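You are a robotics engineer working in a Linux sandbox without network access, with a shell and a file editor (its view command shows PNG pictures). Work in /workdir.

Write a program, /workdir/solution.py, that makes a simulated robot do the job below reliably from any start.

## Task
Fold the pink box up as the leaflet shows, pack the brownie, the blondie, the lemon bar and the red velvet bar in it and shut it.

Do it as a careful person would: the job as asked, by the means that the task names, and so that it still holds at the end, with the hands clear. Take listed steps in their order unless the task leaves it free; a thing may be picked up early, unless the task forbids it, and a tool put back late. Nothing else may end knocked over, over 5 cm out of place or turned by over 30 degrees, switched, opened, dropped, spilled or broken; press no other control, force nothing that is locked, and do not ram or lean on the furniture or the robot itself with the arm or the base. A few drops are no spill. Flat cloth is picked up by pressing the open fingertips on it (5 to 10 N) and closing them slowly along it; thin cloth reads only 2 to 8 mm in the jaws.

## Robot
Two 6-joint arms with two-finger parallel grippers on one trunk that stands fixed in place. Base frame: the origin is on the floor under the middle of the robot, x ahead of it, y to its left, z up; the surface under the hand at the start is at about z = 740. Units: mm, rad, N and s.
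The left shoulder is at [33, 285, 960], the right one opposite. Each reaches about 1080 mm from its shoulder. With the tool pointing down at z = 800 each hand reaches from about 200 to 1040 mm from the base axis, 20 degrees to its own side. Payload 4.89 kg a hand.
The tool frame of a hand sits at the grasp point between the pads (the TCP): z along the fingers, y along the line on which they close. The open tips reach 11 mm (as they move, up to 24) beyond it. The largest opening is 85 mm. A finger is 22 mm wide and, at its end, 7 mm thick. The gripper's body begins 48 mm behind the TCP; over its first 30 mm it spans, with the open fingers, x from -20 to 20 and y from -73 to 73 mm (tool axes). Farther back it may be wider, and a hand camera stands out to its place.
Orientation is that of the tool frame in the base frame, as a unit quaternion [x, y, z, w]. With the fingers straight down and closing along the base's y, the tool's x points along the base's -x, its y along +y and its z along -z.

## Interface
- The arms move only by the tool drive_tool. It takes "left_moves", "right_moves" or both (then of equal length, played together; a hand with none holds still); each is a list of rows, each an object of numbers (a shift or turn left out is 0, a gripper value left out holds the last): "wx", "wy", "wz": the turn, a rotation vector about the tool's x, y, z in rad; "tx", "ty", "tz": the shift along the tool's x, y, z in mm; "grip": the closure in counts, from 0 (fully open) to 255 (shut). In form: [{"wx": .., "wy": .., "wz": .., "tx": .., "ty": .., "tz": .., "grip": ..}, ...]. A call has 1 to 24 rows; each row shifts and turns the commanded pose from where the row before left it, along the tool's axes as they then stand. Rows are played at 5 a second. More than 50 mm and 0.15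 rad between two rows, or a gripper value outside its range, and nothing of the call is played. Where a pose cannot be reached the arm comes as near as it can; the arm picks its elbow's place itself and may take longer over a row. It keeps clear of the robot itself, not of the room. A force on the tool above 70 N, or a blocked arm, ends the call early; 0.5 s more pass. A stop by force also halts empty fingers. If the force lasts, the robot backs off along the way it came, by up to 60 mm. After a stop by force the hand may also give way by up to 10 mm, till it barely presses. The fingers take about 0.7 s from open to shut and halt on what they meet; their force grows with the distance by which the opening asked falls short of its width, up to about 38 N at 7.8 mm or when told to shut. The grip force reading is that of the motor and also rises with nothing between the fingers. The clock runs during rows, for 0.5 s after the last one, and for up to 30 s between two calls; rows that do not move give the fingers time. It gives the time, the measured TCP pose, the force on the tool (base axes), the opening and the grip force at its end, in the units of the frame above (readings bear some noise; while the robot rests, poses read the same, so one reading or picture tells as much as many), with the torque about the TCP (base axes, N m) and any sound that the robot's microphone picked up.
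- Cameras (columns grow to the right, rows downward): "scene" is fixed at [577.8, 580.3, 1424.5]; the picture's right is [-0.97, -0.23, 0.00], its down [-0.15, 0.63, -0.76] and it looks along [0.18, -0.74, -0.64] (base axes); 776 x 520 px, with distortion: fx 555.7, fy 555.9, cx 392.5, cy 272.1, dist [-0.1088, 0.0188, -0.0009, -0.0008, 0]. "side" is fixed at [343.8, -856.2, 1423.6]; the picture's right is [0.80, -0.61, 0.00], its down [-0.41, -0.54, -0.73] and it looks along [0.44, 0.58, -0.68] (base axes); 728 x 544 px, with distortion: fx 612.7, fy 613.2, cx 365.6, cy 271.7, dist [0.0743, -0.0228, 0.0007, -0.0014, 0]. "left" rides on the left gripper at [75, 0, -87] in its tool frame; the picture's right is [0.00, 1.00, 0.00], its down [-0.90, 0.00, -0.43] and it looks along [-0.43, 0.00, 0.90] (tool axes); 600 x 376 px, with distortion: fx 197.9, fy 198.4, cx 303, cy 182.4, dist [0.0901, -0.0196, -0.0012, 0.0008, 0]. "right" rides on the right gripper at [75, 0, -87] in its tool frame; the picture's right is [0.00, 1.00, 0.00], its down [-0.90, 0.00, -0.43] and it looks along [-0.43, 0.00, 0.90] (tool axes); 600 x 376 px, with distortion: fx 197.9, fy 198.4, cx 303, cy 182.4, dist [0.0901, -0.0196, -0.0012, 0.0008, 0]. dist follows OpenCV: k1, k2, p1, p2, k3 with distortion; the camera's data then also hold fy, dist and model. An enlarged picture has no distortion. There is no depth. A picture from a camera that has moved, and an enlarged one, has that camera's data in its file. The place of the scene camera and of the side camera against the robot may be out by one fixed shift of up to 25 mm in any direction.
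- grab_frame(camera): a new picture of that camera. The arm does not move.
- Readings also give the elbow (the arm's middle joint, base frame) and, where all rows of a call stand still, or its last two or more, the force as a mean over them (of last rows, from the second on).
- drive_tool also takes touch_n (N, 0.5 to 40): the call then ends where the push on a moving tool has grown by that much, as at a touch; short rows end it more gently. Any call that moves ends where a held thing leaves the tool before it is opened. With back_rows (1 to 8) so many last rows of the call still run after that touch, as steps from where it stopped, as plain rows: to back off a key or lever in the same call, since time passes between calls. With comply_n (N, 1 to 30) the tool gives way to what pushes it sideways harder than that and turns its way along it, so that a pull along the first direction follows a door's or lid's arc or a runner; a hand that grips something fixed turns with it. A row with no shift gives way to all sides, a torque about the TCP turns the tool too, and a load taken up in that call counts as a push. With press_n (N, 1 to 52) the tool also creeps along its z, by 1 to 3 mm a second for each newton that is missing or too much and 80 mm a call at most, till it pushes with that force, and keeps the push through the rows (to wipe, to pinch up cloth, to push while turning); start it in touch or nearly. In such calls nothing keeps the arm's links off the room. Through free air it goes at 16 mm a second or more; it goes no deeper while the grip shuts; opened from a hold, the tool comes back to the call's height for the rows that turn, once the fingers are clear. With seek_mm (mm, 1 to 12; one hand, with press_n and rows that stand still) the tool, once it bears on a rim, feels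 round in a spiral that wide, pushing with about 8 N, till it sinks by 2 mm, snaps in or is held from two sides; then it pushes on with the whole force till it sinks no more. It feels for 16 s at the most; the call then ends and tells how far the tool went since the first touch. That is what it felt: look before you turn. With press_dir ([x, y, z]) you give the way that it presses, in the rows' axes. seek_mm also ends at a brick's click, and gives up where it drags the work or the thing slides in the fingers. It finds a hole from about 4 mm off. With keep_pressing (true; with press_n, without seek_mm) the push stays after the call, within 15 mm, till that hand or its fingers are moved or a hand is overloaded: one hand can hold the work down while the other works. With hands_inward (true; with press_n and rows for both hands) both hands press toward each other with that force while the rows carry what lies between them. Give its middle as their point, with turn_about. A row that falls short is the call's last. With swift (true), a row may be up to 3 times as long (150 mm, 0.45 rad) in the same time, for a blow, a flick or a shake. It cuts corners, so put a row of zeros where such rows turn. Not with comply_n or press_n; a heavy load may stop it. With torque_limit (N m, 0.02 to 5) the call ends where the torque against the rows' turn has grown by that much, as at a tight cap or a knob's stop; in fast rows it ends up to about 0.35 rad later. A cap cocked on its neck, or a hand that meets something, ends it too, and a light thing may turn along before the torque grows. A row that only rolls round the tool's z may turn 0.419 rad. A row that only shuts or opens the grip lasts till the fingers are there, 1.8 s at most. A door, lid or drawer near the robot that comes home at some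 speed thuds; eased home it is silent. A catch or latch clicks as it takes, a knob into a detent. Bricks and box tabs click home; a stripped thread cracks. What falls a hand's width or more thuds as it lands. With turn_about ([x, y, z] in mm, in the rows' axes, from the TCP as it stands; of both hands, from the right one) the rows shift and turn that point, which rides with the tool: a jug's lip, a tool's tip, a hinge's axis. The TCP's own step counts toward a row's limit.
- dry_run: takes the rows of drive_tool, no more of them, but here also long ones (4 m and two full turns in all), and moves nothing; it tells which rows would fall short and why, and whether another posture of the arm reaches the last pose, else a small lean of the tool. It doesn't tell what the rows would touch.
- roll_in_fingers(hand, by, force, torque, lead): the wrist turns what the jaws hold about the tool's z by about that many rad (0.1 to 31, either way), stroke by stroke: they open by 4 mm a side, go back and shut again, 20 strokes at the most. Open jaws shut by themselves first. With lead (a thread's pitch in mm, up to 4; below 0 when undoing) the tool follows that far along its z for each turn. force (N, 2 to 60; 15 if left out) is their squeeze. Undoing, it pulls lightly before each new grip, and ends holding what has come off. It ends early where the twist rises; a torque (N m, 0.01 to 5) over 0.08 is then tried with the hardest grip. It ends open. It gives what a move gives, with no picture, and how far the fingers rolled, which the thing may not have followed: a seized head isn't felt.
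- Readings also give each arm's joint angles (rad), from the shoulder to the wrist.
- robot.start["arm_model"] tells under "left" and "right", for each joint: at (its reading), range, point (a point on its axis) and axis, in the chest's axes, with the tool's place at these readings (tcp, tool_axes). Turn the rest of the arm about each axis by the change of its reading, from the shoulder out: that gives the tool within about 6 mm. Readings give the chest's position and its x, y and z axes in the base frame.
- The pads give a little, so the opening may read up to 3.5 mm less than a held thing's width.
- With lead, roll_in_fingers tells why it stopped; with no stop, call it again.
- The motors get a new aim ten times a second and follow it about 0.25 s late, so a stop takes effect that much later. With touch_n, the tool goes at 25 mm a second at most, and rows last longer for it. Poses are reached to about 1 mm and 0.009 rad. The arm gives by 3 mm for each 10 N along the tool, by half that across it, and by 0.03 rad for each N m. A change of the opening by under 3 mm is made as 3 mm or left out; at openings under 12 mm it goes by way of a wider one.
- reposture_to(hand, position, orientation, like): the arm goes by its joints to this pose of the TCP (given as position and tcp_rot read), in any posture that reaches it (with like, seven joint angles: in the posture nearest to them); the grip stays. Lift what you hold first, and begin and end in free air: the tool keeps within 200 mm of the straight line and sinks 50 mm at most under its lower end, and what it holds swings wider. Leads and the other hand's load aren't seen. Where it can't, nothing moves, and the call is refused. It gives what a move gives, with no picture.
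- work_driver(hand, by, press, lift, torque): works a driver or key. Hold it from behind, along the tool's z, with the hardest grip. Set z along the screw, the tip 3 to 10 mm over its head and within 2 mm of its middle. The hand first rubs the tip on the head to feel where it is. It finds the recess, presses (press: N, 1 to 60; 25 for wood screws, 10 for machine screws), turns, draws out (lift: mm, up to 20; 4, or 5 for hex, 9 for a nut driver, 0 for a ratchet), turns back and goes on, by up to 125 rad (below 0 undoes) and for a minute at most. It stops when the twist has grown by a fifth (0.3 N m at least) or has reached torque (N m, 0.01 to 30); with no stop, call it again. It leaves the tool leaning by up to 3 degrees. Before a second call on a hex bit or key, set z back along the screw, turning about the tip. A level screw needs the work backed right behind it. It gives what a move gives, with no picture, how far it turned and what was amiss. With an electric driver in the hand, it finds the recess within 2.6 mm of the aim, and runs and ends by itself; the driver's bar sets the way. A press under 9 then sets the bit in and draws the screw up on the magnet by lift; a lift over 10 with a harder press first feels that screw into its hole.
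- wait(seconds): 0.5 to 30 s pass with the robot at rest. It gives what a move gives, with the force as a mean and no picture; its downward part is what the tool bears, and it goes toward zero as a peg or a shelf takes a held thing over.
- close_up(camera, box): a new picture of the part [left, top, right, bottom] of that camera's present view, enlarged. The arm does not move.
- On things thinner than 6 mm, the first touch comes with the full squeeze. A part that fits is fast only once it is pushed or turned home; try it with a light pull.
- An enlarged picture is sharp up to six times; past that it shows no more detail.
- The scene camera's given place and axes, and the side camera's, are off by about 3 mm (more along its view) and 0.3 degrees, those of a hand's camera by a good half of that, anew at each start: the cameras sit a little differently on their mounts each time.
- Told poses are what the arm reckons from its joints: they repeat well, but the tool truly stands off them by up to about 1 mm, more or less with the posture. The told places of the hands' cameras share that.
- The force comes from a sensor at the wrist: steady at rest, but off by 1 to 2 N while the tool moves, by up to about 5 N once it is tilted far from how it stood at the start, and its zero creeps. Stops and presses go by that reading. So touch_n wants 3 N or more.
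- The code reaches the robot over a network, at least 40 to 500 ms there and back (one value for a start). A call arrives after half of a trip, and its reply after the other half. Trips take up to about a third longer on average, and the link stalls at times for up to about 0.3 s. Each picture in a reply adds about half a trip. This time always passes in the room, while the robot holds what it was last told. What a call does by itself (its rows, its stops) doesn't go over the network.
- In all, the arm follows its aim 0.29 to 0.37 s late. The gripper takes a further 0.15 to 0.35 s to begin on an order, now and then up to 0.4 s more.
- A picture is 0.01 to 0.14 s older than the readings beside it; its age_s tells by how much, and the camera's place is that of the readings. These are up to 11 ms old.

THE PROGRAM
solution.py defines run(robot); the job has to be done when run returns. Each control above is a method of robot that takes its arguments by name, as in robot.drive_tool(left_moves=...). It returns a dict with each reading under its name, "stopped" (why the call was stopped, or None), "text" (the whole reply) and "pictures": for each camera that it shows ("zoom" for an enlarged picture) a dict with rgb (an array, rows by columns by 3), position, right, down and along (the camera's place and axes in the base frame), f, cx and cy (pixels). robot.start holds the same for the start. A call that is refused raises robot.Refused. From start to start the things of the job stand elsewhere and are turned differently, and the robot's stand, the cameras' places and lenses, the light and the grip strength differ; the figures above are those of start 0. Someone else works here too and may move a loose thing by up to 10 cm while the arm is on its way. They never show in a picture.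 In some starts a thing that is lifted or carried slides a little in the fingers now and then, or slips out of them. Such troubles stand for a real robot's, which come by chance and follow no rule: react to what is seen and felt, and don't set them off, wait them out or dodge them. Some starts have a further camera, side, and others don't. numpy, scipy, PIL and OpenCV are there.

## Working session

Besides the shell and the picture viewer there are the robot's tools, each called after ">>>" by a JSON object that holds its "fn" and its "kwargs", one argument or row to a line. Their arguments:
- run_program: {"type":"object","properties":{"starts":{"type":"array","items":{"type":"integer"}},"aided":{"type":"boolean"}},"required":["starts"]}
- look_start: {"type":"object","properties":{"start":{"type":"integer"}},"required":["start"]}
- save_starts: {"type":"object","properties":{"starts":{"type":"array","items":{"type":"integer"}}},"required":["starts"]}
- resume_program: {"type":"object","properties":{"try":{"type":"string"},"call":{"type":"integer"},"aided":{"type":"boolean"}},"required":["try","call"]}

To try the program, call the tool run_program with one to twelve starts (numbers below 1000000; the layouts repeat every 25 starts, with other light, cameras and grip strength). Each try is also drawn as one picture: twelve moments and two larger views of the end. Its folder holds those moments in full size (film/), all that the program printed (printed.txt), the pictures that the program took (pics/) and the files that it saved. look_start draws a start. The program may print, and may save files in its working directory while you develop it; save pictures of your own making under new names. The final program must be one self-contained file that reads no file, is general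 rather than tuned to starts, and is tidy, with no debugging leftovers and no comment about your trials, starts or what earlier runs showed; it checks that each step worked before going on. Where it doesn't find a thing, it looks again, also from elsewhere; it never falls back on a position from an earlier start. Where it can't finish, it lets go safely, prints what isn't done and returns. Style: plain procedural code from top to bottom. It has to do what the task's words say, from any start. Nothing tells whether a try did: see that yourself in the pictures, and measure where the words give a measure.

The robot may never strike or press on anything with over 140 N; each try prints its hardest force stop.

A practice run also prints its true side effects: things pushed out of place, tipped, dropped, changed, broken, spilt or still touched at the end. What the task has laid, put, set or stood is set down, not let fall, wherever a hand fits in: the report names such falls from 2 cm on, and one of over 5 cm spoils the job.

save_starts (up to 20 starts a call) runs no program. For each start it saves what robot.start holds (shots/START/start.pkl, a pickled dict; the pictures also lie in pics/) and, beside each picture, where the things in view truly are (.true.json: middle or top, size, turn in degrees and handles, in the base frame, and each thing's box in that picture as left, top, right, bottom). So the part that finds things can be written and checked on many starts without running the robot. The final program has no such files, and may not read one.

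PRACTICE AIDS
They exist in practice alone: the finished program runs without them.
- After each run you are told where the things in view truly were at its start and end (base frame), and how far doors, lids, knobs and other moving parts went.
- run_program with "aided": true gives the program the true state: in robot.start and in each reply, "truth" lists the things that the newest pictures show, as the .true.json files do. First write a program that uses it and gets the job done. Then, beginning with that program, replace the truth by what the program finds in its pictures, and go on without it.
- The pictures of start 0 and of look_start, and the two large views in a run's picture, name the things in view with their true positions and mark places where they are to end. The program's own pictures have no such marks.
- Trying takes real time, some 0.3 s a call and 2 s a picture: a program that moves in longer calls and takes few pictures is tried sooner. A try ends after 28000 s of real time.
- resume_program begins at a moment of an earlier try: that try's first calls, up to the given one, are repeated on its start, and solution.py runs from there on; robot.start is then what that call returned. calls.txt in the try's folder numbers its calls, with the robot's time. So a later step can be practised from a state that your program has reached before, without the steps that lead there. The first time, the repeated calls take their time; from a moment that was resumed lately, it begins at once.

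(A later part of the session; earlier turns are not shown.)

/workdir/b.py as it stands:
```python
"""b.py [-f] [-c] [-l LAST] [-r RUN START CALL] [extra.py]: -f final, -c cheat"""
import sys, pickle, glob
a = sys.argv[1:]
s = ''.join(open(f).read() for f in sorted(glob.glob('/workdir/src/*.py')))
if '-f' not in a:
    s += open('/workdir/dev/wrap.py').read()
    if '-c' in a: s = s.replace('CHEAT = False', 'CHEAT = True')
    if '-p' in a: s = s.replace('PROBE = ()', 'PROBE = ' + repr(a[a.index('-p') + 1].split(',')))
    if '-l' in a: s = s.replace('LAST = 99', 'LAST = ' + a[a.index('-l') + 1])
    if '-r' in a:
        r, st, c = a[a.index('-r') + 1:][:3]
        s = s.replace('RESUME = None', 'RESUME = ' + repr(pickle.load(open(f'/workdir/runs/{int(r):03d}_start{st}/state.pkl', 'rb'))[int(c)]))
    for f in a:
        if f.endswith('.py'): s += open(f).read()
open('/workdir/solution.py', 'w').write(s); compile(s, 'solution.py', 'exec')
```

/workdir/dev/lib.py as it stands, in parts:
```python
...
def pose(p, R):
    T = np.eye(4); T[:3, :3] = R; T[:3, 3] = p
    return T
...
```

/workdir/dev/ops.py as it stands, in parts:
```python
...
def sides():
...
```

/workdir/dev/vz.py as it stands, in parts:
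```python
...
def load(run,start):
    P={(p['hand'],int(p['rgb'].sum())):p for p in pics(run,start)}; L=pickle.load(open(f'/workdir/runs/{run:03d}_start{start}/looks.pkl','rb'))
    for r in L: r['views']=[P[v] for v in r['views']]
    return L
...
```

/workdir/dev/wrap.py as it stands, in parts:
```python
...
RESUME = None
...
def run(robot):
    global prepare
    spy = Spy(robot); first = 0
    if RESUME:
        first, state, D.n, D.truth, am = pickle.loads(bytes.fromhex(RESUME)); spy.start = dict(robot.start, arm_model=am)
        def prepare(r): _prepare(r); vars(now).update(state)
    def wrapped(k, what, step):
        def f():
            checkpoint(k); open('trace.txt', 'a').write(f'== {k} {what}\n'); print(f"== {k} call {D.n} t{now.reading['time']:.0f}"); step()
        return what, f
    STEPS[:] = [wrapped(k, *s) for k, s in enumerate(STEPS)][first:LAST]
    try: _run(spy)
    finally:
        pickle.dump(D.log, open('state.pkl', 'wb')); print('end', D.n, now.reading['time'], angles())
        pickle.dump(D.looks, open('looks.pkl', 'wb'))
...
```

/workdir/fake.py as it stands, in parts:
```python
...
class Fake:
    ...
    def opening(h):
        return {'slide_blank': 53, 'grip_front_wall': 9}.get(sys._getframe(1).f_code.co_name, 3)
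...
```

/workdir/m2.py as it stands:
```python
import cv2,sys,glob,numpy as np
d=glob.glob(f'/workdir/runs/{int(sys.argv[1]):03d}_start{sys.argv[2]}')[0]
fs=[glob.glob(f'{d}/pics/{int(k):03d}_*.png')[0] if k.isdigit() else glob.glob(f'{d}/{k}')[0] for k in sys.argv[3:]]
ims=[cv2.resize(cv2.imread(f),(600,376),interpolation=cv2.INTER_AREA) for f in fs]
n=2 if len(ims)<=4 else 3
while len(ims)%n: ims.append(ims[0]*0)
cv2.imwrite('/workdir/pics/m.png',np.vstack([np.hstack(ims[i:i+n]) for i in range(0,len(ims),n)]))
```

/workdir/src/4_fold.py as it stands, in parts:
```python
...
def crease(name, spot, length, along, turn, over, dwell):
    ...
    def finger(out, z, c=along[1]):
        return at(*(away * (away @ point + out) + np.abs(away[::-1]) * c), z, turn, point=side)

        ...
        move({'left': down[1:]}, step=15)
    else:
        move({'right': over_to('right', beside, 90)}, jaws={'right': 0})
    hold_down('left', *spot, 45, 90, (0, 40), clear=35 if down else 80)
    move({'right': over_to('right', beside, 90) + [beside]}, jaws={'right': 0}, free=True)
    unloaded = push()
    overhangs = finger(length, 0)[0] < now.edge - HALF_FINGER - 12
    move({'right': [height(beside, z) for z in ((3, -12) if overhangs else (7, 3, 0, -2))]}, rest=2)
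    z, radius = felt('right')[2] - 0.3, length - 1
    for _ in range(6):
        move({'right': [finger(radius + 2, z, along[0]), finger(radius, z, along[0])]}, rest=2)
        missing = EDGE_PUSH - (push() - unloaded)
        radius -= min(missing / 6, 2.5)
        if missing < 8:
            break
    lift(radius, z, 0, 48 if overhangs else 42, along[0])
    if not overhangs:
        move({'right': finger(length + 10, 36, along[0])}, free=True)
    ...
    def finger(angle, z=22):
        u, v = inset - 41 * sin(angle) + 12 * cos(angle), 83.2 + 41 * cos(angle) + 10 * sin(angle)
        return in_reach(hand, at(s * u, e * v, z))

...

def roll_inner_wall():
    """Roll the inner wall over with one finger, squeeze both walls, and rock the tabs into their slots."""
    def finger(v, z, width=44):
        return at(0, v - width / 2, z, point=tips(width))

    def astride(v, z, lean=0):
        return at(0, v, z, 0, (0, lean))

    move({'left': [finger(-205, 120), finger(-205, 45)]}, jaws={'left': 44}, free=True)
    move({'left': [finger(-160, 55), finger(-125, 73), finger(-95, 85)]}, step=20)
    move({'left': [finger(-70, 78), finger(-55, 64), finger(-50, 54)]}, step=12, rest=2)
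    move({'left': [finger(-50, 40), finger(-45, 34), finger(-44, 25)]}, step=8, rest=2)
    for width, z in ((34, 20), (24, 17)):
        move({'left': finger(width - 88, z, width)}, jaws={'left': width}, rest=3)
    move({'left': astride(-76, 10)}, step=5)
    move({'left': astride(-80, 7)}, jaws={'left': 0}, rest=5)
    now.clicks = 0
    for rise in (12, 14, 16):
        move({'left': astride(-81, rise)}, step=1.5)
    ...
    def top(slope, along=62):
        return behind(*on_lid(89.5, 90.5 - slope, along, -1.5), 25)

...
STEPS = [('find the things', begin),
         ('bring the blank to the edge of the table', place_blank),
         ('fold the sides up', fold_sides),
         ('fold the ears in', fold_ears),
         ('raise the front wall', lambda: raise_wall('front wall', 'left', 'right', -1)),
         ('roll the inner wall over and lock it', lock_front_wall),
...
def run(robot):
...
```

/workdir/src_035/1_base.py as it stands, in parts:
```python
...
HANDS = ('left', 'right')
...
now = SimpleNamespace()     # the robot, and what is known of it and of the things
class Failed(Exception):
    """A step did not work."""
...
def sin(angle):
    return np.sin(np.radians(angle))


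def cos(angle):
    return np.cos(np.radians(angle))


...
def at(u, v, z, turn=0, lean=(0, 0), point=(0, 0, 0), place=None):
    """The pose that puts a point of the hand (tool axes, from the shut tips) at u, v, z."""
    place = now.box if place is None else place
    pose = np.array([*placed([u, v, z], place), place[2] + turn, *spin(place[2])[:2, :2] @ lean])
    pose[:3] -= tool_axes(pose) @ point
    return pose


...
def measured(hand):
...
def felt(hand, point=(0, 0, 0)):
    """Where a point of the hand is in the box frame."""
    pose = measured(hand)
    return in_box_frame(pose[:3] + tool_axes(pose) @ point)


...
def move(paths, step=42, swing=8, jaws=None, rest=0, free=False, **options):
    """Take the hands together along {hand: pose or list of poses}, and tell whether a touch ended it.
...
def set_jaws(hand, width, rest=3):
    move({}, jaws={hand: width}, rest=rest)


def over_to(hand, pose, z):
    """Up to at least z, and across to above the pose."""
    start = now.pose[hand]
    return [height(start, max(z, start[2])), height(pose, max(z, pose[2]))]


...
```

View /workdir/pics/m.png

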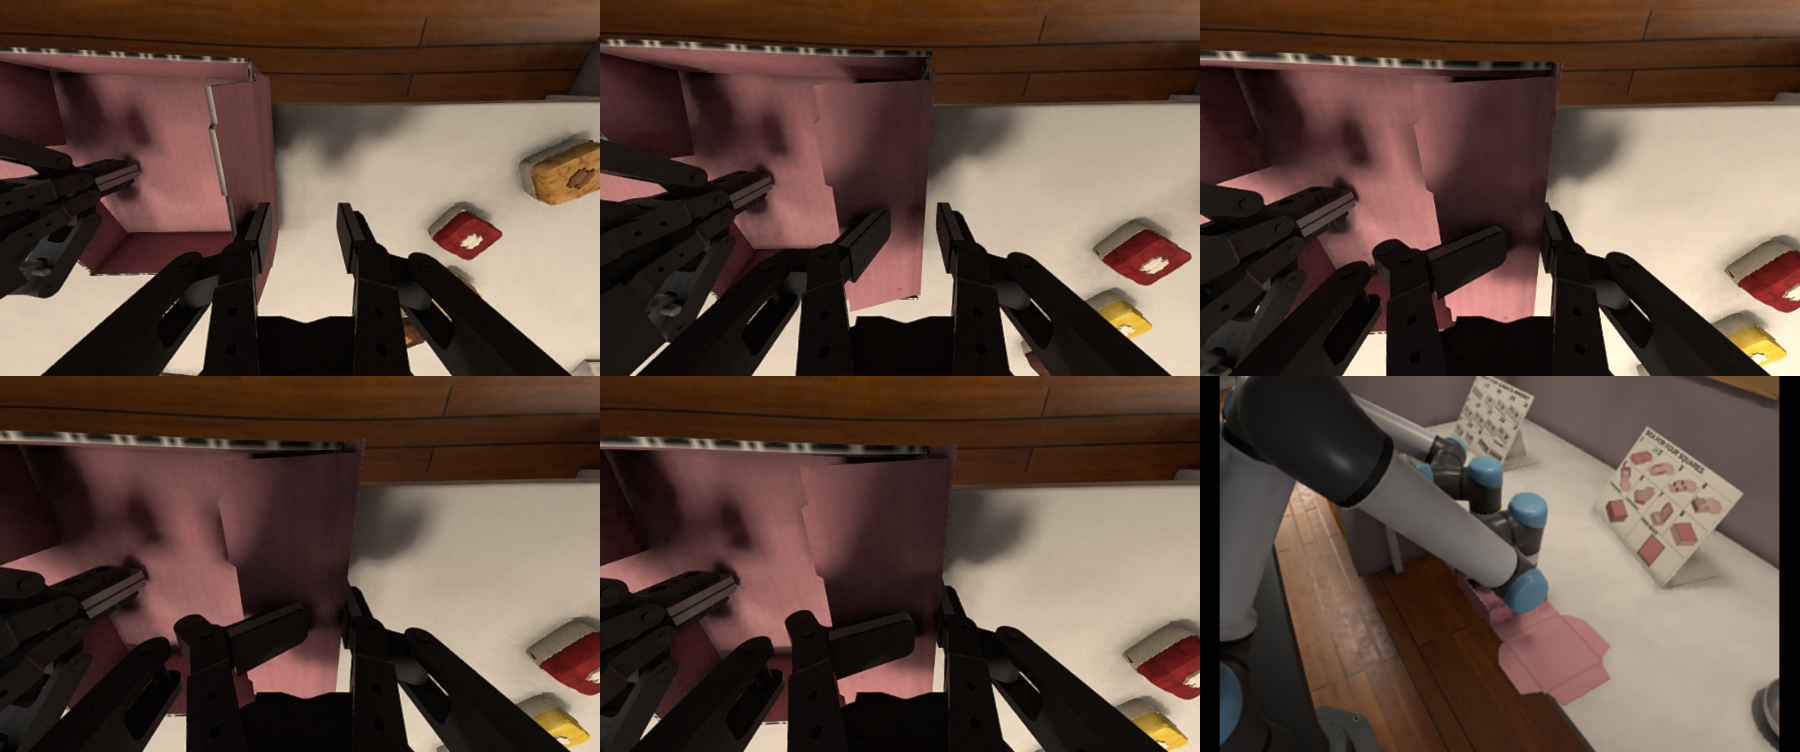

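```bash
cd /workdir
python3 - <<'E'
s = open('src/4_fold.py').read()
s = s.replace('''def roll_inner_wall():
    """Roll the inner wall over with one finger, squeeze both walls, and rock the tabs into their slots."""
''', '''def tip_inner_wall():
    """Bend the two creases at the top of the front wall, with shut fingers: a single one would curl."""
    path = [at(0, v, z) for v, z in ((-205, 120), (-205, 45), (-165, 55), (-130, 73), (-97, 85),
                                     (-72, 80), (-55, 66), (-47, 50), (-47, 28))]
    move({'left': path[:2]}, jaws={'left': 0}, free=True)
    move({'left': path[2:]}, step=15, rest=3)
    move({'left': path[-2:2:-1] + [at(0, -165, 110)]}, step=25)


def roll_inner_wall():
    """Roll the inner wall over with one finger, squeeze both walls, and rock the tabs into their slots."""
''')
s = s.replace("""    move({'left': [finger(-205, 120), finger(-205, 45)]}, jaws={'left': 44}, free=True)
    move({'left': [finger(-160, 55), finger(-125, 73), finger(-95, 85)]}, step=20)
""", """    move({'left': [finger(-165, 120), finger(-165, 80)]}, jaws={'left': 44}, free=True)
    move({'left': [finger(-130, 80), finger(-95, 85)]}, step=20)
""")
s = s.replace("    roll_inner_wall()\n", "    tip_inner_wall()\n    roll_inner_wall()\n")
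s = s.replace("    z, radius = felt('right')[2] - 0.3, length - 1\n", "    z, radius = felt('right')[2] - 2, length - 1.5\n")
open('src/4_fold.py', 'w').write(s)
b = open('b.py').read()
i = b.index("        r, st, c ="); j = b.index("    for f in a:")
b = b[:i] + '''        r, k = a[a.index('-r') + 1:][:2]; R = {}
        for rr in r.split(','):
          for d in glob.glob(f'/workdir/runs/{int(rr):03d}_start*'):
            times = {int(l.split()[0]): float(l.split()[1]) for l in open(d + '/calls.txt') if l.split() and l.split()[0].isdigit()}
            for c, h in pickle.load(open(d + '/state.pkl', 'rb')).items():
                if pickle.loads(bytes.fromhex(h))[0] == int(k): R[times[c]] = h; print(d.split('/')[-1], 'call', c, 't', times[c])
        s = s.replace('RESUME = None', 'RESUME = ' + repr(R))
''' + b[j:]
open('b.py', 'w').write(b)
w = open('dev/wrap.py').read()
w = w.replace("bytes.fromhex(RESUME))", "bytes.fromhex(RESUME[min(RESUME, key=lambda t: abs(t - robot.start['time']))]))")
open('dev/wrap.py', 'w').write(w)
E
python3 fake.py 2 5 2>&1 | tail -20; python3 b.py -c -p tip_inner,roll_inner,raise_wall -l 9 -r 36 5; head -3 runs/036_start2/calls.txt
```

```text
   aside red velvet bar [ 693. -129.   46.] -> [721.  92. 151.] heading 90.0 lean 0.0
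   103 tip_inner_wall:876<lock_front_wall:914<run:1067 {'clear': (20, 'link', 'body', 16)}
   142 raise_wall:862<raise_back_wall:977<run:1067 {'right j3': (8, 0.16)}
   187 lift:764<crease:793<fold_up:811 {'clear': (11, 'cam', 'cam', 8)}
   191 crease:799<fold_up:811<fold_wings_and_flap:983 {'clear': (22, 'cam', 'cam', 3)}
   192 crease:801<fold_up:811<fold_wings_and_flap:983 {'clear': (22, 'cam', 'cam', 2)}
   aside brownie [898.  61. -51.] -> [897. 160. 135.] heading 129.0 lean 4.0
The box is folded, packed and shut.
   time 619 calls 291 [[644, -200, 180], [679, -92, 180]]
== start 5
   aside brownie [885.  22. 174.] -> [885. 156. 182.] heading 180.0 lean 6.0
   60 lift:764<crease:793<fold_up:811 {'clear': (22, 'cam', 'cam', 8)}
   102 tip_inner_wall:876<lock_front_wall:914<run:1067 {'clear': (20, 'link', 'body', 16)}
   186 lift:764<crease:793<fold_up:811 {'clear': (11, 'cam', 'cam', 8)}
   190 crease:799<fold_up:811<fold_wings_and_flap:983 {'clear': (22, 'cam', 'cam', 3)}
   191 crease:801<fold_up:811<fold_wings_and_flap:983 {'clear': (22, 'cam', 'cam', 2)}
   aside blondie [1021.   19.   85.] -> [897. 136. 179.] heading 175.0 lean 39.0
   aside lemon bar [961. 244.  96.] -> [905. 164. 180.] heading 186.0 lean 6.0
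The box is folded, packed and shut.
   time 657 calls 305 [[744.0, -143.0, 180.0], [779.0, -26.0, 180.0]]
036_start11 call 145 t 268.6
036_start5 call 125 t 238.1
036_start2 call 126 t 273.0
1 2.2 s drive_tool
2 2.6 s grab_frame
3 3.2 s grab_frame
```

>>> {"fn": "resume_program", "kwargs": {
  "try": "036_start5",
  "call": 125,
  "aided": true
}}

```text
start 5: the program ran to its end; ended at 307 s after 62 calls; force stops 0; side effects: none; picture: runs/037_start5/film.png
truly, at the start (base frame, mm): pink box middle [807.0, -234.0, 741.0], turned 174.0 degrees; brownie middle [885.0, 22.0, 753.0], turned 174.0 degrees; pink box inside top [807.0, -235.0, 743.0], turned 174.0 degrees; blondie middle [1021.0, 19.0, 753.0], turned 85.0 degrees; lemon bar middle [961.0, 244.0, 753.0], turned 96.0 degrees; red velvet bar middle [789.0, 222.0, 753.0], turned -119.0 degrees; pink box right side middle [700.0, -223.0, 741.0], turned to -0.0 degrees (shut 90.0, open 0.0); pink box right front ear middle [712.0, -111.0, 741.0], turned to -0.0 degrees (shut 90.0, open 0.0); pink box right back ear middle [689.0, -334.0, 741.0], turned to 0.0 degrees (shut 90.0, open 0.0); teal stop peg middle [850.0, 345.0, 761.0], turned 180.0 degrees; peg block middle [850.0, 345.0, 747.0], turned -90.0 degrees; letter t tile middle [815.0, 415.0, 752.0], turned -102.0 degrees; pink box front wall middle [818.0, -122.0, 741.0], turned to -0.0 degrees (shut 90.0, open 0.0); pink box wall top middle [821.0, -93.0, 741.0], turned to -0.0 degrees (shut 90.0, open 0.0); pink box inner wall middle [824.0, -65.0, 741.0], turned to -0.0 degrees (shut 90.0, open 0.0); letter a tile middle [885.0, 415.0, 752.0], turned -70.0 degrees
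truly, at the end (base frame, mm): pink box middle [749.0, -151.0, 741.0], turned -180.0 degrees; brownie middle [886.0, 152.0, 753.0], turned -178.0 degrees; pink box inside top [749.0, -152.0, 743.0], turned -180.0 degrees; blondie middle [1021.0, 19.0, 753.0], turned 85.0 degrees; lemon bar middle [961.0, 244.0, 753.0], turned 96.0 degrees; red velvet bar middle [789.0, 222.0, 753.0], turned -119.0 degrees; pink box inner wall middle [749.0, -56.0, 799.0], turned to 70.9 degrees (shut 90.0, open 0.0); pink box wall top middle [749.0, -33.0, 785.0], turned to 33.7 degrees (shut 90.0, open 0.0); pink box front wall middle [749.0, -48.0, 762.0], turned to 52.4 degrees (shut 90.0, open 0.0); pink box right back ear middle [695.0, -238.0, 768.0], turned to 82.2 degrees (shut 90.0, open 0.0); pink box left back ear middle [804.0, -236.0, 769.0], turned to 85.8 degrees (shut 90.0, open 0.0); pink box right front ear middle [695.0, -66.0, 768.0], turned to 85.7 degrees (shut 90.0, open 0.0); pink box left front ear middle [803.0, -65.0, 769.0], turned to 85.2 degrees (shut 90.0, open 0.0); pink box back wall middle [750.0, -263.0, 742.0], turned to 0.2 degrees (shut 90.0, open 0.0); pink box right side middle [667.0, -151.0, 767.0], turned to 87.8 degrees (shut 90.0, open 0.0); pink box left side middle [832.0, -150.0, 767.0], turned to 86.5 degrees (shut 90.0, open 0.0)
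truly, parts that move: pink box right side turns from 90 (shut) to 0 (open) degrees: -0 at the start, -3.1 to 160.4 on the way, 87.8 at the end; pink box right front ear turns from 90 (shut) to 0 (open) degrees: -0 at the start, -76.1 to 160.2 on the way, 85.7 at the end; pink box right back ear turns from 90 (shut) to 0 (open) degrees: 0 at the start, -76.1 to 161 on the way, 82.2 at the end; pink box front wall turns from 90 (shut) to 0 (open) degrees: -0 at the start, -0.4 to 95.9 on the way, 52.4 at the end; pink box wall top turns from 90 (shut) to 0 (open) degrees: -0 at the start, -0 to 60.6 on the way, 33.7 at the end; pink box inner wall turns from 90 (shut) to 0 (open) degrees: -0 at the start, -0 to 121.7 on the way, 70.9 at the end; pink box back wall turns from 90 (shut) to 0 (open) degrees: -0 at the start, -0.9 to 1.8 on the way, 0.2 at the end; pink box right lid wing turns from 90 (shut) to 0 (open) degrees: 0 at the start, 0 to 0 on the way, -0 at the end
== 5 call 125 t238
Stopped, as the tabs do not lock. Not done: roll the inner wall over and lock it, raise the back wall, draw the box nearer, fold the wings and the flap
end 187 307.2
```

```bash
cd /workdir; cat runs/037_start5/trace.txt | cut -c1-150 | grep -v "^ *tilt0$" | head -60; ls runs/037_start5/pics | grep png | tr '\n' ' '
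```

```text
== 5 roll the inner wall over and lock it
126 t242 hold_down:202 r[-0.  54.4 34.8] F[-1  0  0] w0.0/31.3 
127 t243 hold_down:203 r[-0.  54.6  7.8] F[0 0 0] w0.0/30.8 
128 t245 hold_down:205 r[-0.4 54.6  3.9] F[10 -2 43] w0.0/31.3 
129 t248 tip_inner_wall:875 l[   0.3 -205.2   45.2] F[-1  0  0] w0.0/34.0 
      far=79 near=81 eFB=86 eFF=85 eNB=82 eNF=82 h1=45 tilt0
131 t253 tip_inner_wall:876 l[ -0.7 -51.7  59.1] F[ 14 -20  59] w0.0/32.1 
      eFF=125 eNF=131 h1=96 h2=54 h3=25 tilt0
133 t256 tip_inner_wall:877 l[   0.  -164.9  109.9] F[-1  1  0] w0.0/33.7 
      eFF=85 eNF=82 h1=52 h2=28 h3=9 tilt0
135 t258 roll_inner_wall:888 l[   0.8 -186.9   77.7] F[-1  1  1] w43.7/0.0 
137 t260 roll_inner_wall:889 l[  -0.5 -117.    83.5] F[-1 -1  1] w43.7/0.1 
      eNF=86 h1=74 h2=30 tilt0
139 t262 roll_inner_wall:890 l[ -0.8 -71.4  54.5] F[0 0 5] w44.5/0.8 
      eFF=97 eNF=97 h1=91 h2=44 h3=45 tilt0
141 t265 roll_inner_wall:891 l[ -1.2 -65.7  30.4] F[ 1 -2 13] w48.1/8.6 
      far=84 near=84 eFF=93 eNF=93 h2=39 h3=87 tilt0
143 t268 roll_inner_wall:893 l[ -1.2 -70.9  27.7] F[ 2 -2 15] w38.5/9.8 
      eFF=90 eNF=90 h2=44 h3=105 tilt0
145 t269 roll_inner_wall:893 l[ -1.7 -75.5  24.6] F[-1 -1  8] w25.2/7.1 
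      far=87 near=87 h2=53 h3=109 tilt0
147 t270 roll_inner_wall:894 l[ -1.1 -75.5  17.9] F[-1  2  3] w22.9/0.8 stopped in row 1 (left hand): the held thing left the tool; the commanded pose
149 t272 move:177<roll_inner_wall:894 l[  0.2 -75.3  10.5] F[-1  2  2] w22.9/0.6 
      h2=50 h3=112 tilt0
151 t274 roll_inner_wall:895 l[  0.  -81.7   7.3] F[-1 -2  2] w9.1/42.3 
      h2=58 h3=122 tilt0
153 t276 roll_inner_wall:898 l[  0.1 -81.7   8.4] F[-4 -1 -6] w9.1/42.1 
155 t278 roll_inner_wall:899 l[ -0.3 -81.9   7.2] F[ 0 -2  4] w9.1/42.2 
157 t279 roll_inner_wall:901 l[ -0.3 -80.6   6.9] F[-5 12  0] w12.5/41.9 
159 t281 roll_inner_wall:901 l[ -0.  -81.9   8.8] F[ 2 -3  1] w9.6/41.2 
      h2=60 tilt1
161 t283 roll_inner_wall:901 l[ -0.5 -82.1   7.5] F[-4  1  1] w9.1/41.4 
163 t285 roll_inner_wall:898 l[ -0.3 -81.7  10.6] F[-5 -1 -8] w9.1/42.2 
       tilt1
165 t287 roll_inner_wall:899 l[ -0.4 -81.8   7.4] F[-3 -1  3] w9.1/42.3 
167 t288 roll_inner_wall:901 l[ -0.4 -80.7   6.9] F[-6 11 -4] w12.5/40.6 
169 t290 roll_inner_wall:901 l[ -0.3 -82.1   9. ] F[-1 -5  2] w9.6/41.6 
       tilt1
171 t292 roll_inner_wall:901 l[ -0.4 -82.    7.7] F[-1 -1 -1] w9.1/41.8 
173 t294 roll_inner_wall:898 l[ -0.2 -81.8  12.1] F[ -6   0 -10] w9.1/42.1 
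       tilt2
175 t296 roll_inner_wall:899 l[ -0.4 -81.9   7.4] F[ 2 -4  2] w9.1/42.0 
177 t298 roll_inner_wall:901 l[ -0.2 -80.4   7.5] F[-4  7 -4] w12.0/41.4 
179 t300 roll_inner_wall:901 l[ -0.5 -82.    9.7] F[ 2 -8  2] w9.6/41.7 
       tilt1
181 t301 roll_inner_wall:901 l[ -0.8 -81.7   8.2] F[-3 -1 -1] w9.1/41.8 
183 t304 set_jaws:189<roll_inner_wall:904 l[  0.3 -80.5   8.4] F[-1  2  2] w31.2/0.7 
      h2=51 h3=113 tilt0
185 t305 roll_inner_wall:905 l[ -0.2 -81.4  80.4] F[-1  1  0] w30.7/0.1 
      eFF=85 eNF=86 h1=52 h2=34 h3=71 tilt0
187 t307 let_go:211<lock_front_wall:916 r[-0.5 55.1 68.4] F[0 0 0] w0.0/31.1 
156_right.png 162_left.png 164_left.png 167_left.png 169_left.png 171_left.png 173_left.png 175_left.png 177_left.png 179_left.png 182_left.png 184_left.png 186_left.png 188_left.png 190_left.png 192_left.png 194_left.png 196_left.png 199_left.png 201_left.png 203_left.png 205_left.png 207_left.png 209_left.png 211_left.png 213_left.png 216_left.png 218_left.png 220_left.png 222_left.png 
```

```bash
cd /workdir
python3 - <<'E'
s = open('src/4_fold.py').read()
i = s.index('def tip_inner_wall'); j = s.index('def roll_inner_wall')
s = s[:i] + '''def crease_wall_top():
    """Two creases lie 7 mm apart at the wall's top. Clamp the outer one flat, and bend the inner one."""
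    def grasp(wall, bend, beyond=3.5):
        return at(0, -86.5 - 51 * cos(wall) - beyond * cos(wall + bend), 1.4 + 51 * sin(wall) + beyond * sin(wall + bend),
                  0, (0, 90 - wall - bend))

    move({'left': over_to('left', grasp(46, 0, 80), 130) + [grasp(46, 0, 80)]}, jaws={'left': 50}, free=True)
    move({'left': grasp(46, 0)}, step=20)
    set_jaws('left', 0)
    if not 1.5 < opening('left') < 6:
        raise Failed('the inner wall is not between the fingers')
    move({'left': [grasp(*angles) for angles in np.linspace((46, 0), (4, 102), 11)]}, swing=6, rest=5)
    move({'left': [grasp(*angles) for angles in np.linspace((4, 102), (45, 50), 5)]})
    set_jaws('left', 44, rest=2)
    move({'left': grasp(45, 50, 80)}, step=25)


''' + s[j:]
s = s.replace("    tip_inner_wall()\n", "    crease_wall_top()\n")
open('src/4_fold.py', 'w').write(s)
E
python3 fake.py 2 2>&1 | tail -20; python3 b.py -c -p crease_wall,roll_inner,raise_wall -l 9 -r 36 5
```

```text
== start 2
   aside red velvet bar [ 693. -129.   46.] -> [721.  92. 151.] heading 90.0 lean 0.0
   146 raise_wall:862<raise_back_wall:985<run:1075 {'right j3': (8, 0.16)}
   191 lift:764<crease:793<fold_up:811 {'clear': (11, 'cam', 'cam', 8)}
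   195 crease:799<fold_up:811<fold_wings_and_flap:991 {'clear': (22, 'cam', 'cam', 3)}
   196 crease:801<fold_up:811<fold_wings_and_flap:991 {'clear': (22, 'cam', 'cam', 2)}
   aside brownie [898.  61. -51.] -> [897. 160. 135.] heading 129.0 lean 4.0
The box is folded, packed and shut.
   time 625 calls 295 [[644, -200, 180], [679, -92, 180]]
036_start11 call 145 t 268.6
036_start5 call 125 t 238.1
036_start2 call 126 t 273.0
```

>>> {"fn": "resume_program", "kwargs": {
  "try": "036_start5",
  "call": 125,
  "aided": true
}}

```text
start 5: the program ran to its end; ended at 406 s after 106 calls; force stops 1, the hardest at 70 N; side effects: treat box is still touched; picture: runs/038_start5/film.png
truly, at the start (base frame, mm): pink box middle [807.0, -234.0, 741.0], turned 174.0 degrees; brownie middle [885.0, 22.0, 753.0], turned 174.0 degrees; pink box inside top [807.0, -235.0, 743.0], turned 174.0 degrees; blondie middle [1021.0, 19.0, 753.0], turned 85.0 degrees; lemon bar middle [961.0, 244.0, 753.0], turned 96.0 degrees; red velvet bar middle [789.0, 222.0, 753.0], turned -119.0 degrees; pink box right side middle [700.0, -223.0, 741.0], turned to -0.0 degrees (shut 90.0, open 0.0); pink box right front ear middle [712.0, -111.0, 741.0], turned to -0.0 degrees (shut 90.0, open 0.0); pink box right back ear middle [689.0, -334.0, 741.0], turned to 0.0 degrees (shut 90.0, open 0.0); teal stop peg middle [850.0, 345.0, 761.0], turned 180.0 degrees; peg block middle [850.0, 345.0, 747.0], turned -90.0 degrees; letter t tile middle [815.0, 415.0, 752.0], turned -102.0 degrees; pink box front wall middle [818.0, -122.0, 741.0], turned to -0.0 degrees (shut 90.0, open 0.0); pink box wall top middle [821.0, -93.0, 741.0], turned to -0.0 degrees (shut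 90.0, open 0.0); pink box inner wall middle [824.0, -65.0, 741.0], turned to -0.0 degrees (shut 90.0, open 0.0); letter a tile middle [885.0, 415.0, 752.0], turned -70.0 degrees
truly, at the end (base frame, mm): pink box middle [758.0, -150.0, 741.0], turned -177.0 degrees; brownie middle [886.0, 152.0, 753.0], turned -178.0 degrees; pink box inside top [758.0, -152.0, 743.0], turned -177.0 degrees; blondie middle [1021.0, 19.0, 753.0], turned 85.0 degrees; lemon bar middle [961.0, 244.0, 753.0], turned 96.0 degrees; red velvet bar middle [789.0, 222.0, 753.0], turned -119.0 degrees; pink box right back ear middle [710.0, -234.0, 767.0], turned to 93.3 degrees (shut 90.0, open 0.0); pink box inner wall middle [754.0, -70.0, 768.0], turned to 97.2 degrees (shut 90.0, open 0.0); pink box left side middle [840.0, -145.0, 767.0], turned to 88.8 degrees (shut 90.0, open 0.0); pink box right side middle [677.0, -155.0, 767.0], turned to 89.7 degrees (shut 90.0, open 0.0); pink box wall top middle [753.0, -67.0, 793.0], turned to 81.9 degrees (shut 90.0, open 0.0); pink box front wall middle [753.0, -63.0, 767.0], turned to 89.5 degrees (shut 90.0, open 0.0); pink box right lid wing middle [674.0, -373.0, 761.0], turned to -1.0 degrees (shut 90.0, open 0.0); pink box left back ear middle [816.0, -228.0, 768.0], turned to 94.5 degrees (shut 90.0, open 0.0); pink box left front ear middle [806.0, -64.0, 768.0], turned to 89.6 degrees (shut 90.0, open 0.0); pink box right front ear middle [701.0, -70.0, 767.0], turned to 89.6 degrees (shut 90.0, open 0.0)
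truly, parts that move: pink box right side turns from 90 (shut) to 0 (open) degrees: -0 at the start, -0 to 90 on the way, 89.7 at the end; pink box right front ear turns from 90 (shut) to 0 (open) degrees: -0 at the start, -0 to 94.4 on the way, 89.6 at the end; pink box right back ear turns from 90 (shut) to 0 (open) degrees: 0 at the start, 0 to 165.7 on the way, 93.3 at the end; pink box front wall turns from 90 (shut) to 0 (open) degrees: -0 at the start, -0 to 90.5 on the way, 89.5 at the end; pink box wall top turns from 90 (shut) to 0 (open) degrees: -0 at the start, -0 to 96.9 on the way, 81.9 at the end; pink box inner wall turns from 90 (shut) to 0 (open) degrees: -0 at the start, -0.3 to 109.5 on the way, 97.2 at the end; pink box left front ear turns from 90 (shut) to 0 (open) degrees: 85.2 at the start, 85.1 to 99.1 on the way, 89.6 at the end; pink box left back ear turns from 90 (shut) to 0 (open) degrees: 85.9 at the start, 85.8 to 165.6 on the way, 94.5 at the end
== 5 call 125 t238
  [168] roll_inner_wall:909 heard: click, click
<184> e[0.3 0.8 0.4] front wall:89 | 
== 6 call 184 t310
<210> e[0.7 1.1 0.7] back wall:5 | 
<224> e[0.4 1.8 0.3] back wall:3 | 
  [231] raise_wall:861 stops so far: 1, the hardest at 70 N
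  [231] raise_wall:861 stopped in row 4 (left hand): the force on the tool passed its limit at 70 N (the readings are from after the stop); the commanded
Stopped, as a move was stopped: stopped in row 4 (left hand): the force on the tool passed its limit at 70 N (the readings are from after the stop); the commanded pose is now the measured one. Not done: raise the back wall, draw the box nearer, fold the wings and the flap
end 231 405.3
```

```bash
cd /workdir; cat runs/038_start5/trace.txt | cut -c1-150 | grep -v "^ *tilt0$\|hold_down:20[23]\|let_go" ; ls runs/038_start5/pics | grep png | tr '\n' ' '
```

```text
== 5 roll the inner wall over and lock it
128 t245 hold_down:205 r[-0.5 54.8  3.9] F[13  0 43] w0.0/31.3 
129 t250 crease_wall_top:877 l[   0.3 -177.7   96.2] F[-2  0 -2] w49.7/0.0 
      far=79 near=81 eFB=86 eFF=85 eNB=82 eNF=82 h1=45 tilt0
131 t251 crease_wall_top:878 l[   0.3 -124.    40.1] F[-2 -1 -2] w49.7/0.0 
133 t254 set_jaws:189<crease_wall_top:879 l[  -0.1 -123.8   40.5] F[-2 -1 -2] w2.9/36.7 
135 t258 crease_wall_top:882 l[  -0.2 -136.7    9.7] F[1 0 5] w3.1/36.9 
      h1=5 h2=93 h3=9 tilt0
137 t260 crease_wall_top:883 l[  -0.4 -122.4   41.1] F[-2 -1  2] w2.9/36.7 
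      h1=44 h2=48 h3=2 tilt0
139 t262 set_jaws:189<crease_wall_top:884 l[  -0.3 -122.    40.8] F[0 1 1] w43.9/0.0 
      h1=31 tilt0
141 t264 crease_wall_top:885 l[  -0.4 -115.4  116.4] F[0 1 0] w43.9/0.2 
143 t266 roll_inner_wall:896 l[  -0.3 -187.4   77. ] F[-1  1  1] w43.9/0.0 
145 t268 roll_inner_wall:897 l[   0.6 -116.8   83.5] F[-1 -1  2] w43.9/0.1 
      h1=54 h2=67 tilt0
147 t271 roll_inner_wall:898 l[  0.3 -71.6  53.5] F[0 0 3] w43.9/0.5 
      far=88 near=88 eFF=99 eNF=94 h1=80 h2=88 h3=10 tilt0
149 t273 roll_inner_wall:899 l[  0.2 -65.5  23.9] F[-2  0  3] w44.5/0.7 
      eFF=90 eNF=90 h1=90 h2=84 h3=44 tilt0
151 t275 roll_inner_wall:901 l[  0.3 -70.9  20.5] F[1 1 2] w34.8/1.5 
      h2=91 h3=50 tilt0
153 t277 roll_inner_wall:901 l[  0.3 -76.1  17.8] F[ 0 -1  1] w23.7/3.9 
      h2=96 h3=61 tilt0
155 t279 roll_inner_wall:902 l[ -0.4 -75.8  14.2] F[ 0 -1  1] w23.7/4.3 stopped in row 2 (left hand): the held thing left the tool; the commanded pose
157 t280 move:177<roll_inner_wall:902 l[ -0.5 -75.8  13.9] F[ 2 -3  8] w23.7/4.5 
159 t282 roll_inner_wall:903 l[ -0.6 -77.9  14.1] F[ 0  3 11] w19.2/33.7 
      h2=83 h3=83 tilt0
161 t285 roll_inner_wall:906 l[ -0.9 -82.5  14.5] F[-1 -6  5] w9.1/25.2 
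      h2=71 h3=109 tilt0
163 t287 roll_inner_wall:907 l[ -1.  -82.5  14.5] F[ 0 -4 16] w9.1/25.5 
165 t289 roll_inner_wall:909 l[ -0.9 -81.2  13.8] F[-2  6  9] w12.7/37.6 
167 t291 roll_inner_wall:909 l[ -1.1 -82.7  13.2] F[ 3 -7 11] w10.4/41.5 heard: click, click
      h2=80 h3=100 tilt0
169 t293 roll_inner_wall:909 l[ -1.  -82.3  13.2] F[-2 -2 10] w9.1/41.9 
171 t296 set_jaws:189<roll_inner_wall:912 l[ -1.3 -82.   13.2] F[-1  1  1] w31.2/0.1 
173 t298 roll_inner_wall:913 l[ -0.  -83.   79.9] F[-1  1  0] w31.2/0.2 
175 t299 roll_inner_wall:915 l[ -0.4 -82.6  61.8] F[-1  0  1] w0.0/32.4 
177 t302 roll_inner_wall:916 l[ -1.  -82.   54.7] F[0 0 3] w0.0/32.0 stopped in row 6 (left hand): the force on the tool changed by as much as was ask
      h3=97 tilt0
179 t303 roll_inner_wall:917 l[  0.6 -83.6  79.7] F[0 1 0] w0.0/31.8 
182 t310 look:518 l[ -39.7 -199.6  150.3] F[-1  1  0] w0.0/32.5 r[-40.4  69.6 209.6] F[ 0  0 -1] w0.0/30.5 
<184> e[0.3 0.8 0.4] front wall:89 | 
== 6 raise the back wall
185 t314 grip_front_wall:935 l[ -0.3 -83.7  79.7] F[-1  1  1] w30.7/0.1 
186 t315 grip_front_wall:936 l[  0.  -83.   24.5] F[-1  0  1] w30.7/0.0 
187 t317 set_jaws:189<grip_front_wall:937 l[  0.  -83.1  24.6] F[0 0 1] w9.6/41.7 
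188 t320 swing_ear:824 r[-55.3 117.2  61.5] F[0 0 0] w0.0/31.5 
189 t324 swing_ear:825 r[-58.7  45.3  22.2] F[0 0 0] w0.0/30.3 
190 t326 swing_ear:826 r[-45.8 107.9  80. ] F[ 0  1 -1] w0.0/31.1 
191 t328 swing_ear:824 r[ 54.2 117.2  62. ] F[0 0 0] w0.0/31.0 
192 t332 swing_ear:825 r[58.3 45.1 22.1] F[-1  0  0] w0.0/31.1 
193 t334 swing_ear:826 r[ 45.6 107.8  80.5] F[-1  0 -1] w0.0/30.8 
194 t336 raise_back_wall:982 r[ 60.  150.  110.6] F[ 0  0 -1] w0.0/31.0 
195 t337 set_jaws:189<release_front_wall:943 l[  0.1 -82.6  24.7] F[0 1 0] w31.2/0.1 
199 t346 hold_down:205 l[-0.4 14.9  7.2] F[12 -6 44] w0.0/32.0 
200 t350 raise_wall:860 r[114.3 134.5 -24.8] F[-1  0  1] w0.0/30.9 
      eFB=95 eNB=93 tilt0
202 t355 raise_wall:861 r[ 81.  101.7  20.9] F[ 8 14  1] w0.0/31.2 
      back=72 wN=-11 tilt0
204 t358 raise_wall:862 r[149.3 133.  212.7] F[-1  0  0] w0.0/30.9 
      back=21 tilt0
208 t365 look:518 l[ -39.1 -200.6  149.9] F[-1  0  0] w0.0/31.1 r[-39.8  70.7 210.6] F[-1  0  0] w0.0/31.5 
<210> e[0.7 1.1 0.7] back wall:5 | 
213 t373 hold_down:205 l[ 0.1 15.5  7.2] F[12 -6 44] w0.0/32.4 
214 t377 raise_wall:860 r[114.3 133.7 -24.3] F[0 1 1] w0.0/30.9 
      wN=-1 tilt0
216 t381 raise_wall:861 r[ 79.6 102.3  19.5] F[ 3 14  1] w0.0/30.9 
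      back=77 wN=-10 tilt0
218 t385 raise_wall:862 r[148.8 133.1 212.3] F[-1  1  0] w0.0/30.6 
      back=24 tilt0
222 t391 look:518 l[ -39.7 -199.9  149.4] F[0 1 0] w0.0/31.1 r[-40.8  70.6 210.3] F[0 0 0] w0.0/30.4 
<224> e[0.4 1.8 0.3] back wall:3 | 
227 t400 hold_down:205 l[ 0.2 14.8  7.2] F[11 -7 43] w0.0/31.8 
228 t404 raise_wall:860 r[115.4 134.7 -23.9] F[-1  1  1] w0.0/31.7 
      wN=-1 tilt0
230 t405 raise_wall:861 r[ 83.2 134.9 -26. ] F[-1  1  1] w0.0/30.7 stops so far: 1, the hardest at 70 N stopped in row 4 (left hand): the force on the
157_right.png 162_left.png 165_left.png 167_left.png 169_left.png 171_left.png 173_left.png 175_left.png 178_left.png 180_left.png 182_left.png 184_left.png 186_left.png 188_left.png 190_left.png 192_left.png 195_left.png 197_left.png 199_left.png 201_left.png 203_left.png 205_left.png 208_left.png 210_left.png 212_left.png 214_left.png 216_left.png 219_left.png 220_right.png 240_right.png 242_right.png 244_right.png 246_left.png 248_left.png 249_right.png 255_right.png 257_right.png 259_right.png 261_left.png 264_left.png 265_right.png 270_right.png 272_right.png 
```

```bash
cd /workdir; sed -n '1,3p;146,153p' runs/037_start5/calls.txt; wc -l runs/037_start5/calls.txt
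cat > dev/x1.py <<'E'

def x1():
    now.pose = {h: measured(h) for h in HANDS}
    def astride(z, lean=0, v=-83):
        return at(0, v, z, 0, (0, lean))
    now.clicks = 0
    for k in range(2):
        move({'left': astride(now.pose['left'][2] + 2)}, jaws={'left': 16}, rest=2)
        move({'left': astride(28)}, step=10, free=True)
        move({}, jaws={'left': 6}, rest=4)
        for z in (20, 14, 8, 2):
            move({'left': astride(z)}, step=3, rest=1)
            if now.clicks: break
        if now.clicks: break
    set_jaws('left', 30)
    move({'left': astride(80)}, free=True)
STEPS[5] = ('x', x1)
E
python3 b.py -c -p x1 -l 6 -r 36 5 dev/x1.py
```

```text
1 2.1 s drive_tool
2 2.3 s grab_frame
3 2.6 s grab_frame
146 269.5 s grab_frame
147 270.1 s drive_tool
148 270.3 s grab_frame
149 271.6 s drive_tool
150 271.7 s grab_frame
151 273.8 s drive_tool
152 273.9 s grab_frame
153 275.6 s drive_tool
187 runs/037_start5/calls.txt
036_start11 call 145 t 268.6
036_start5 call 125 t 238.1
036_start2 call 126 t 273.0
```

>>> {"fn": "resume_program", "kwargs": {
  "try": "037_start5",
  "call": 152,
  "aided": true
}}

```text
start 5: the program ran to its end; ended at 276 s after 2 calls; force stops 1, the hardest at 70 N; side effects: treat box is still touched; treat box front is still touched; treat box inner is still touched; picture: runs/039_start5/film.png
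truly, at the start (base frame, mm): pink box middle [807.0, -234.0, 741.0], turned 174.0 degrees; brownie middle [885.0, 22.0, 753.0], turned 174.0 degrees; pink box inside top [807.0, -235.0, 743.0], turned 174.0 degrees; blondie middle [1021.0, 19.0, 753.0], turned 85.0 degrees; lemon bar middle [961.0, 244.0, 753.0], turned 96.0 degrees; red velvet bar middle [789.0, 222.0, 753.0], turned -119.0 degrees; pink box right side middle [700.0, -223.0, 741.0], turned to -0.0 degrees (shut 90.0, open 0.0); pink box right front ear middle [712.0, -111.0, 741.0], turned to -0.0 degrees (shut 90.0, open 0.0); pink box right back ear middle [689.0, -334.0, 741.0], turned to 0.0 degrees (shut 90.0, open 0.0); teal stop peg middle [850.0, 345.0, 761.0], turned 180.0 degrees; peg block middle [850.0, 345.0, 747.0], turned -90.0 degrees; letter t tile middle [815.0, 415.0, 752.0], turned -102.0 degrees; pink box front wall middle [818.0, -122.0, 741.0], turned to -0.0 degrees (shut 90.0, open 0.0); pink box wall top middle [821.0, -93.0, 741.0], turned to -0.0 degrees (shut 90.0, open 0.0); pink box inner wall middle [824.0, -65.0, 741.0], turned to -0.0 degrees (shut 90.0, open 0.0); letter a tile middle [885.0, 415.0, 752.0], turned -70.0 degrees
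truly, at the end (base frame, mm): pink box middle [731.0, -167.0, 741.0], turned -165.0 degrees; brownie middle [886.0, 152.0, 753.0], turned -178.0 degrees; pink box inside top [732.0, -169.0, 743.0], turned -165.0 degrees; blondie middle [1021.0, 19.0, 753.0], turned 85.0 degrees; lemon bar middle [961.0, 244.0, 753.0], turned 96.0 degrees; red velvet bar middle [789.0, 222.0, 753.0], turned -119.0 degrees; pink box inner wall middle [711.0, -90.0, 771.0], turned to 120.2 degrees (shut 90.0, open 0.0); pink box front wall middle [709.0, -83.0, 767.0], turned to 90.5 degrees (shut 90.0, open 0.0); pink box wall top middle [710.0, -87.0, 794.0], turned to 57.2 degrees (shut 90.0, open 0.0); pink box right front ear middle [659.0, -100.0, 768.0], turned to 90.0 degrees (shut 90.0, open 0.0); pink box left back ear middle [806.0, -236.0, 768.0], turned to 85.2 degrees (shut 90.0, open 0.0); pink box left front ear middle [761.0, -73.0, 768.0], turned to 90.0 degrees (shut 90.0, open 0.0); pink box back wall middle [760.0, -275.0, 741.0], turned to 0.0 degrees (shut 90.0, open 0.0); pink box right back ear middle [702.0, -265.0, 768.0], turned to 81.5 degrees (shut 90.0, open 0.0); pink box left side middle [811.0, -146.0, 767.0], turned to 87.7 degrees (shut 90.0, open 0.0); pink box right side middle [652.0, -188.0, 767.0], turned to 87.8 degrees (shut 90.0, open 0.0)
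truly, parts that move: pink box right side turns from 90 (shut) to 0 (open) degrees: -0 at the start, -0 to 87.8 on the way, 87.8 at the end; pink box right front ear turns from 90 (shut) to 0 (open) degrees: -0 at the start, -0 to 131.6 on the way, 90 at the end; pink box right back ear turns from 90 (shut) to 0 (open) degrees: 0 at the start, 0 to 82.3 on the way, 81.5 at the end; pink box front wall turns from 90 (shut) to 0 (open) degrees: -0 at the start, -0 to 95.9 on the way, 90.5 at the end; pink box wall top turns from 90 (shut) to 0 (open) degrees: -0 at the start, -0 to 57.8 on the way, 57.2 at the end; pink box inner wall turns from 90 (shut) to 0 (open) degrees: -0 at the start, -0 to 121.7 on the way, 120.2 at the end; pink box left front ear turns from 90 (shut) to 0 (open) degrees: 85.2 at the start, 85.2 to 125.4 on the way, 90 at the end; pink box left back ear turns from 90 (shut) to 0 (open) degrees: 85.9 at the start, 85.2 to 85.9 on the way, 85.2 at the end
== 5 call 126 t274
  [128] x1:1193 stops so far: 1, the hardest at 70 N
  [128] x1:1193 stopped in row 4 (right hand): the force on the tool passed its limit at 70 N (the readings are from after the stop); the commande
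Stopped, as a move was stopped: stopped in row 4 (right hand): the force on the tool passed its limit at 70 N (the readings are from after the stop); the commanded pose is now the measured one. Not done: x
end 128 275.4
```

```bash
cd /workdir; sed -i "s|glob.glob(f'/workdir/runs/{int(rr):03d}_start\*')|glob.glob(f'/workdir/runs/{int(rr):03d}_start' + (a[a.index('-s') + 1] if '-s' in a else '*'))|" b.py; python3 b.py -c -p x1 -l 6 -r 36 5 -s 5 dev/x1.py
```

```text
036_start5 call 125 t 238.1
```

>>> {"fn": "resume_program", "kwargs": {
  "try": "037_start5",
  "call": 152,
  "aided": true
}}

```text
start 5: the program ran to its end; ended at 306 s after 32 calls; force stops 0; side effects: treat box is still touched; picture: runs/040_start5/film.png
truly, at the start (base frame, mm): pink box middle [807.0, -234.0, 741.0], turned 174.0 degrees; brownie middle [885.0, 22.0, 753.0], turned 174.0 degrees; pink box inside top [807.0, -235.0, 743.0], turned 174.0 degrees; blondie middle [1021.0, 19.0, 753.0], turned 85.0 degrees; lemon bar middle [961.0, 244.0, 753.0], turned 96.0 degrees; red velvet bar middle [789.0, 222.0, 753.0], turned -119.0 degrees; pink box right side middle [700.0, -223.0, 741.0], turned to -0.0 degrees (shut 90.0, open 0.0); pink box right front ear middle [712.0, -111.0, 741.0], turned to -0.0 degrees (shut 90.0, open 0.0); pink box right back ear middle [689.0, -334.0, 741.0], turned to 0.0 degrees (shut 90.0, open 0.0); teal stop peg middle [850.0, 345.0, 761.0], turned 180.0 degrees; peg block middle [850.0, 345.0, 747.0], turned -90.0 degrees; letter t tile middle [815.0, 415.0, 752.0], turned -102.0 degrees; pink box front wall middle [818.0, -122.0, 741.0], turned to -0.0 degrees (shut 90.0, open 0.0); pink box wall top middle [821.0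, -93.0, 741.0], turned to -0.0 degrees (shut 90.0, open 0.0); pink box inner wall middle [824.0, -65.0, 741.0], turned to -0.0 degrees (shut 90.0, open 0.0); letter a tile middle [885.0, 415.0, 752.0], turned -70.0 degrees
truly, at the end (base frame, mm): pink box middle [749.0, -150.0, 741.0], turned -180.0 degrees; brownie middle [886.0, 152.0, 753.0], turned -178.0 degrees; pink box inside top [749.0, -152.0, 743.0], turned -180.0 degrees; blondie middle [1021.0, 19.0, 753.0], turned 85.0 degrees; lemon bar middle [961.0, 244.0, 753.0], turned 96.0 degrees; red velvet bar middle [789.0, 222.0, 753.0], turned -119.0 degrees; pink box inner wall middle [749.0, -55.0, 798.0], turned to 71.6 degrees (shut 90.0, open 0.0); pink box back wall middle [750.0, -262.0, 742.0], turned to 0.4 degrees (shut 90.0, open 0.0); pink box right back ear middle [695.0, -237.0, 768.0], turned to 82.2 degrees (shut 90.0, open 0.0); pink box left back ear middle [804.0, -235.0, 769.0], turned to 85.8 degrees (shut 90.0, open 0.0); pink box wall top middle [749.0, -32.0, 786.0], turned to 34.7 degrees (shut 90.0, open 0.0); pink box front wall middle [749.0, -48.0, 762.0], turned to 52.5 degrees (shut 90.0, open 0.0); pink box right front ear middle [696.0, -65.0, 768.0], turned to 85.8 degrees (shut 90.0, open 0.0); pink box left front ear middle [803.0, -64.0, 769.0], turned to 85.2 degrees (shut 90.0, open 0.0); pink box right side middle [667.0, -150.0, 767.0], turned to 88.0 degrees (shut 90.0, open 0.0); pink box left side middle [832.0, -150.0, 767.0], turned to 86.5 degrees (shut 90.0, open 0.0)
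truly, parts that move: pink box right side turns from 90 (shut) to 0 (open) degrees: -0 at the start, -0 to 88.1 on the way, 88 at the end; pink box right front ear turns from 90 (shut) to 0 (open) degrees: -0 at the start, -0 to 90 on the way, 85.8 at the end; pink box right back ear turns from 90 (shut) to 0 (open) degrees: 0 at the start, 0 to 82.3 on the way, 82.2 at the end; pink box front wall turns from 90 (shut) to 0 (open) degrees: -0 at the start, -0 to 90.5 on the way, 52.5 at the end; pink box wall top turns from 90 (shut) to 0 (open) degrees: -0 at the start, -0 to 61.4 on the way, 34.7 at the end; pink box inner wall turns from 90 (shut) to 0 (open) degrees: -0 at the start, -0 to 121.5 on the way, 71.6 at the end; pink box left front ear turns from 90 (shut) to 0 (open) degrees: 90 at the start, 85.2 to 90 on the way, 85.2 at the end; pink box back wall turns from 90 (shut) to 0 (open) degrees: 0.2 at the start, 0.2 to 0.8 on the way, 0.4 at the end
== 5 call 125 t274
The box is folded, packed and shut.
end 157 306.0
```

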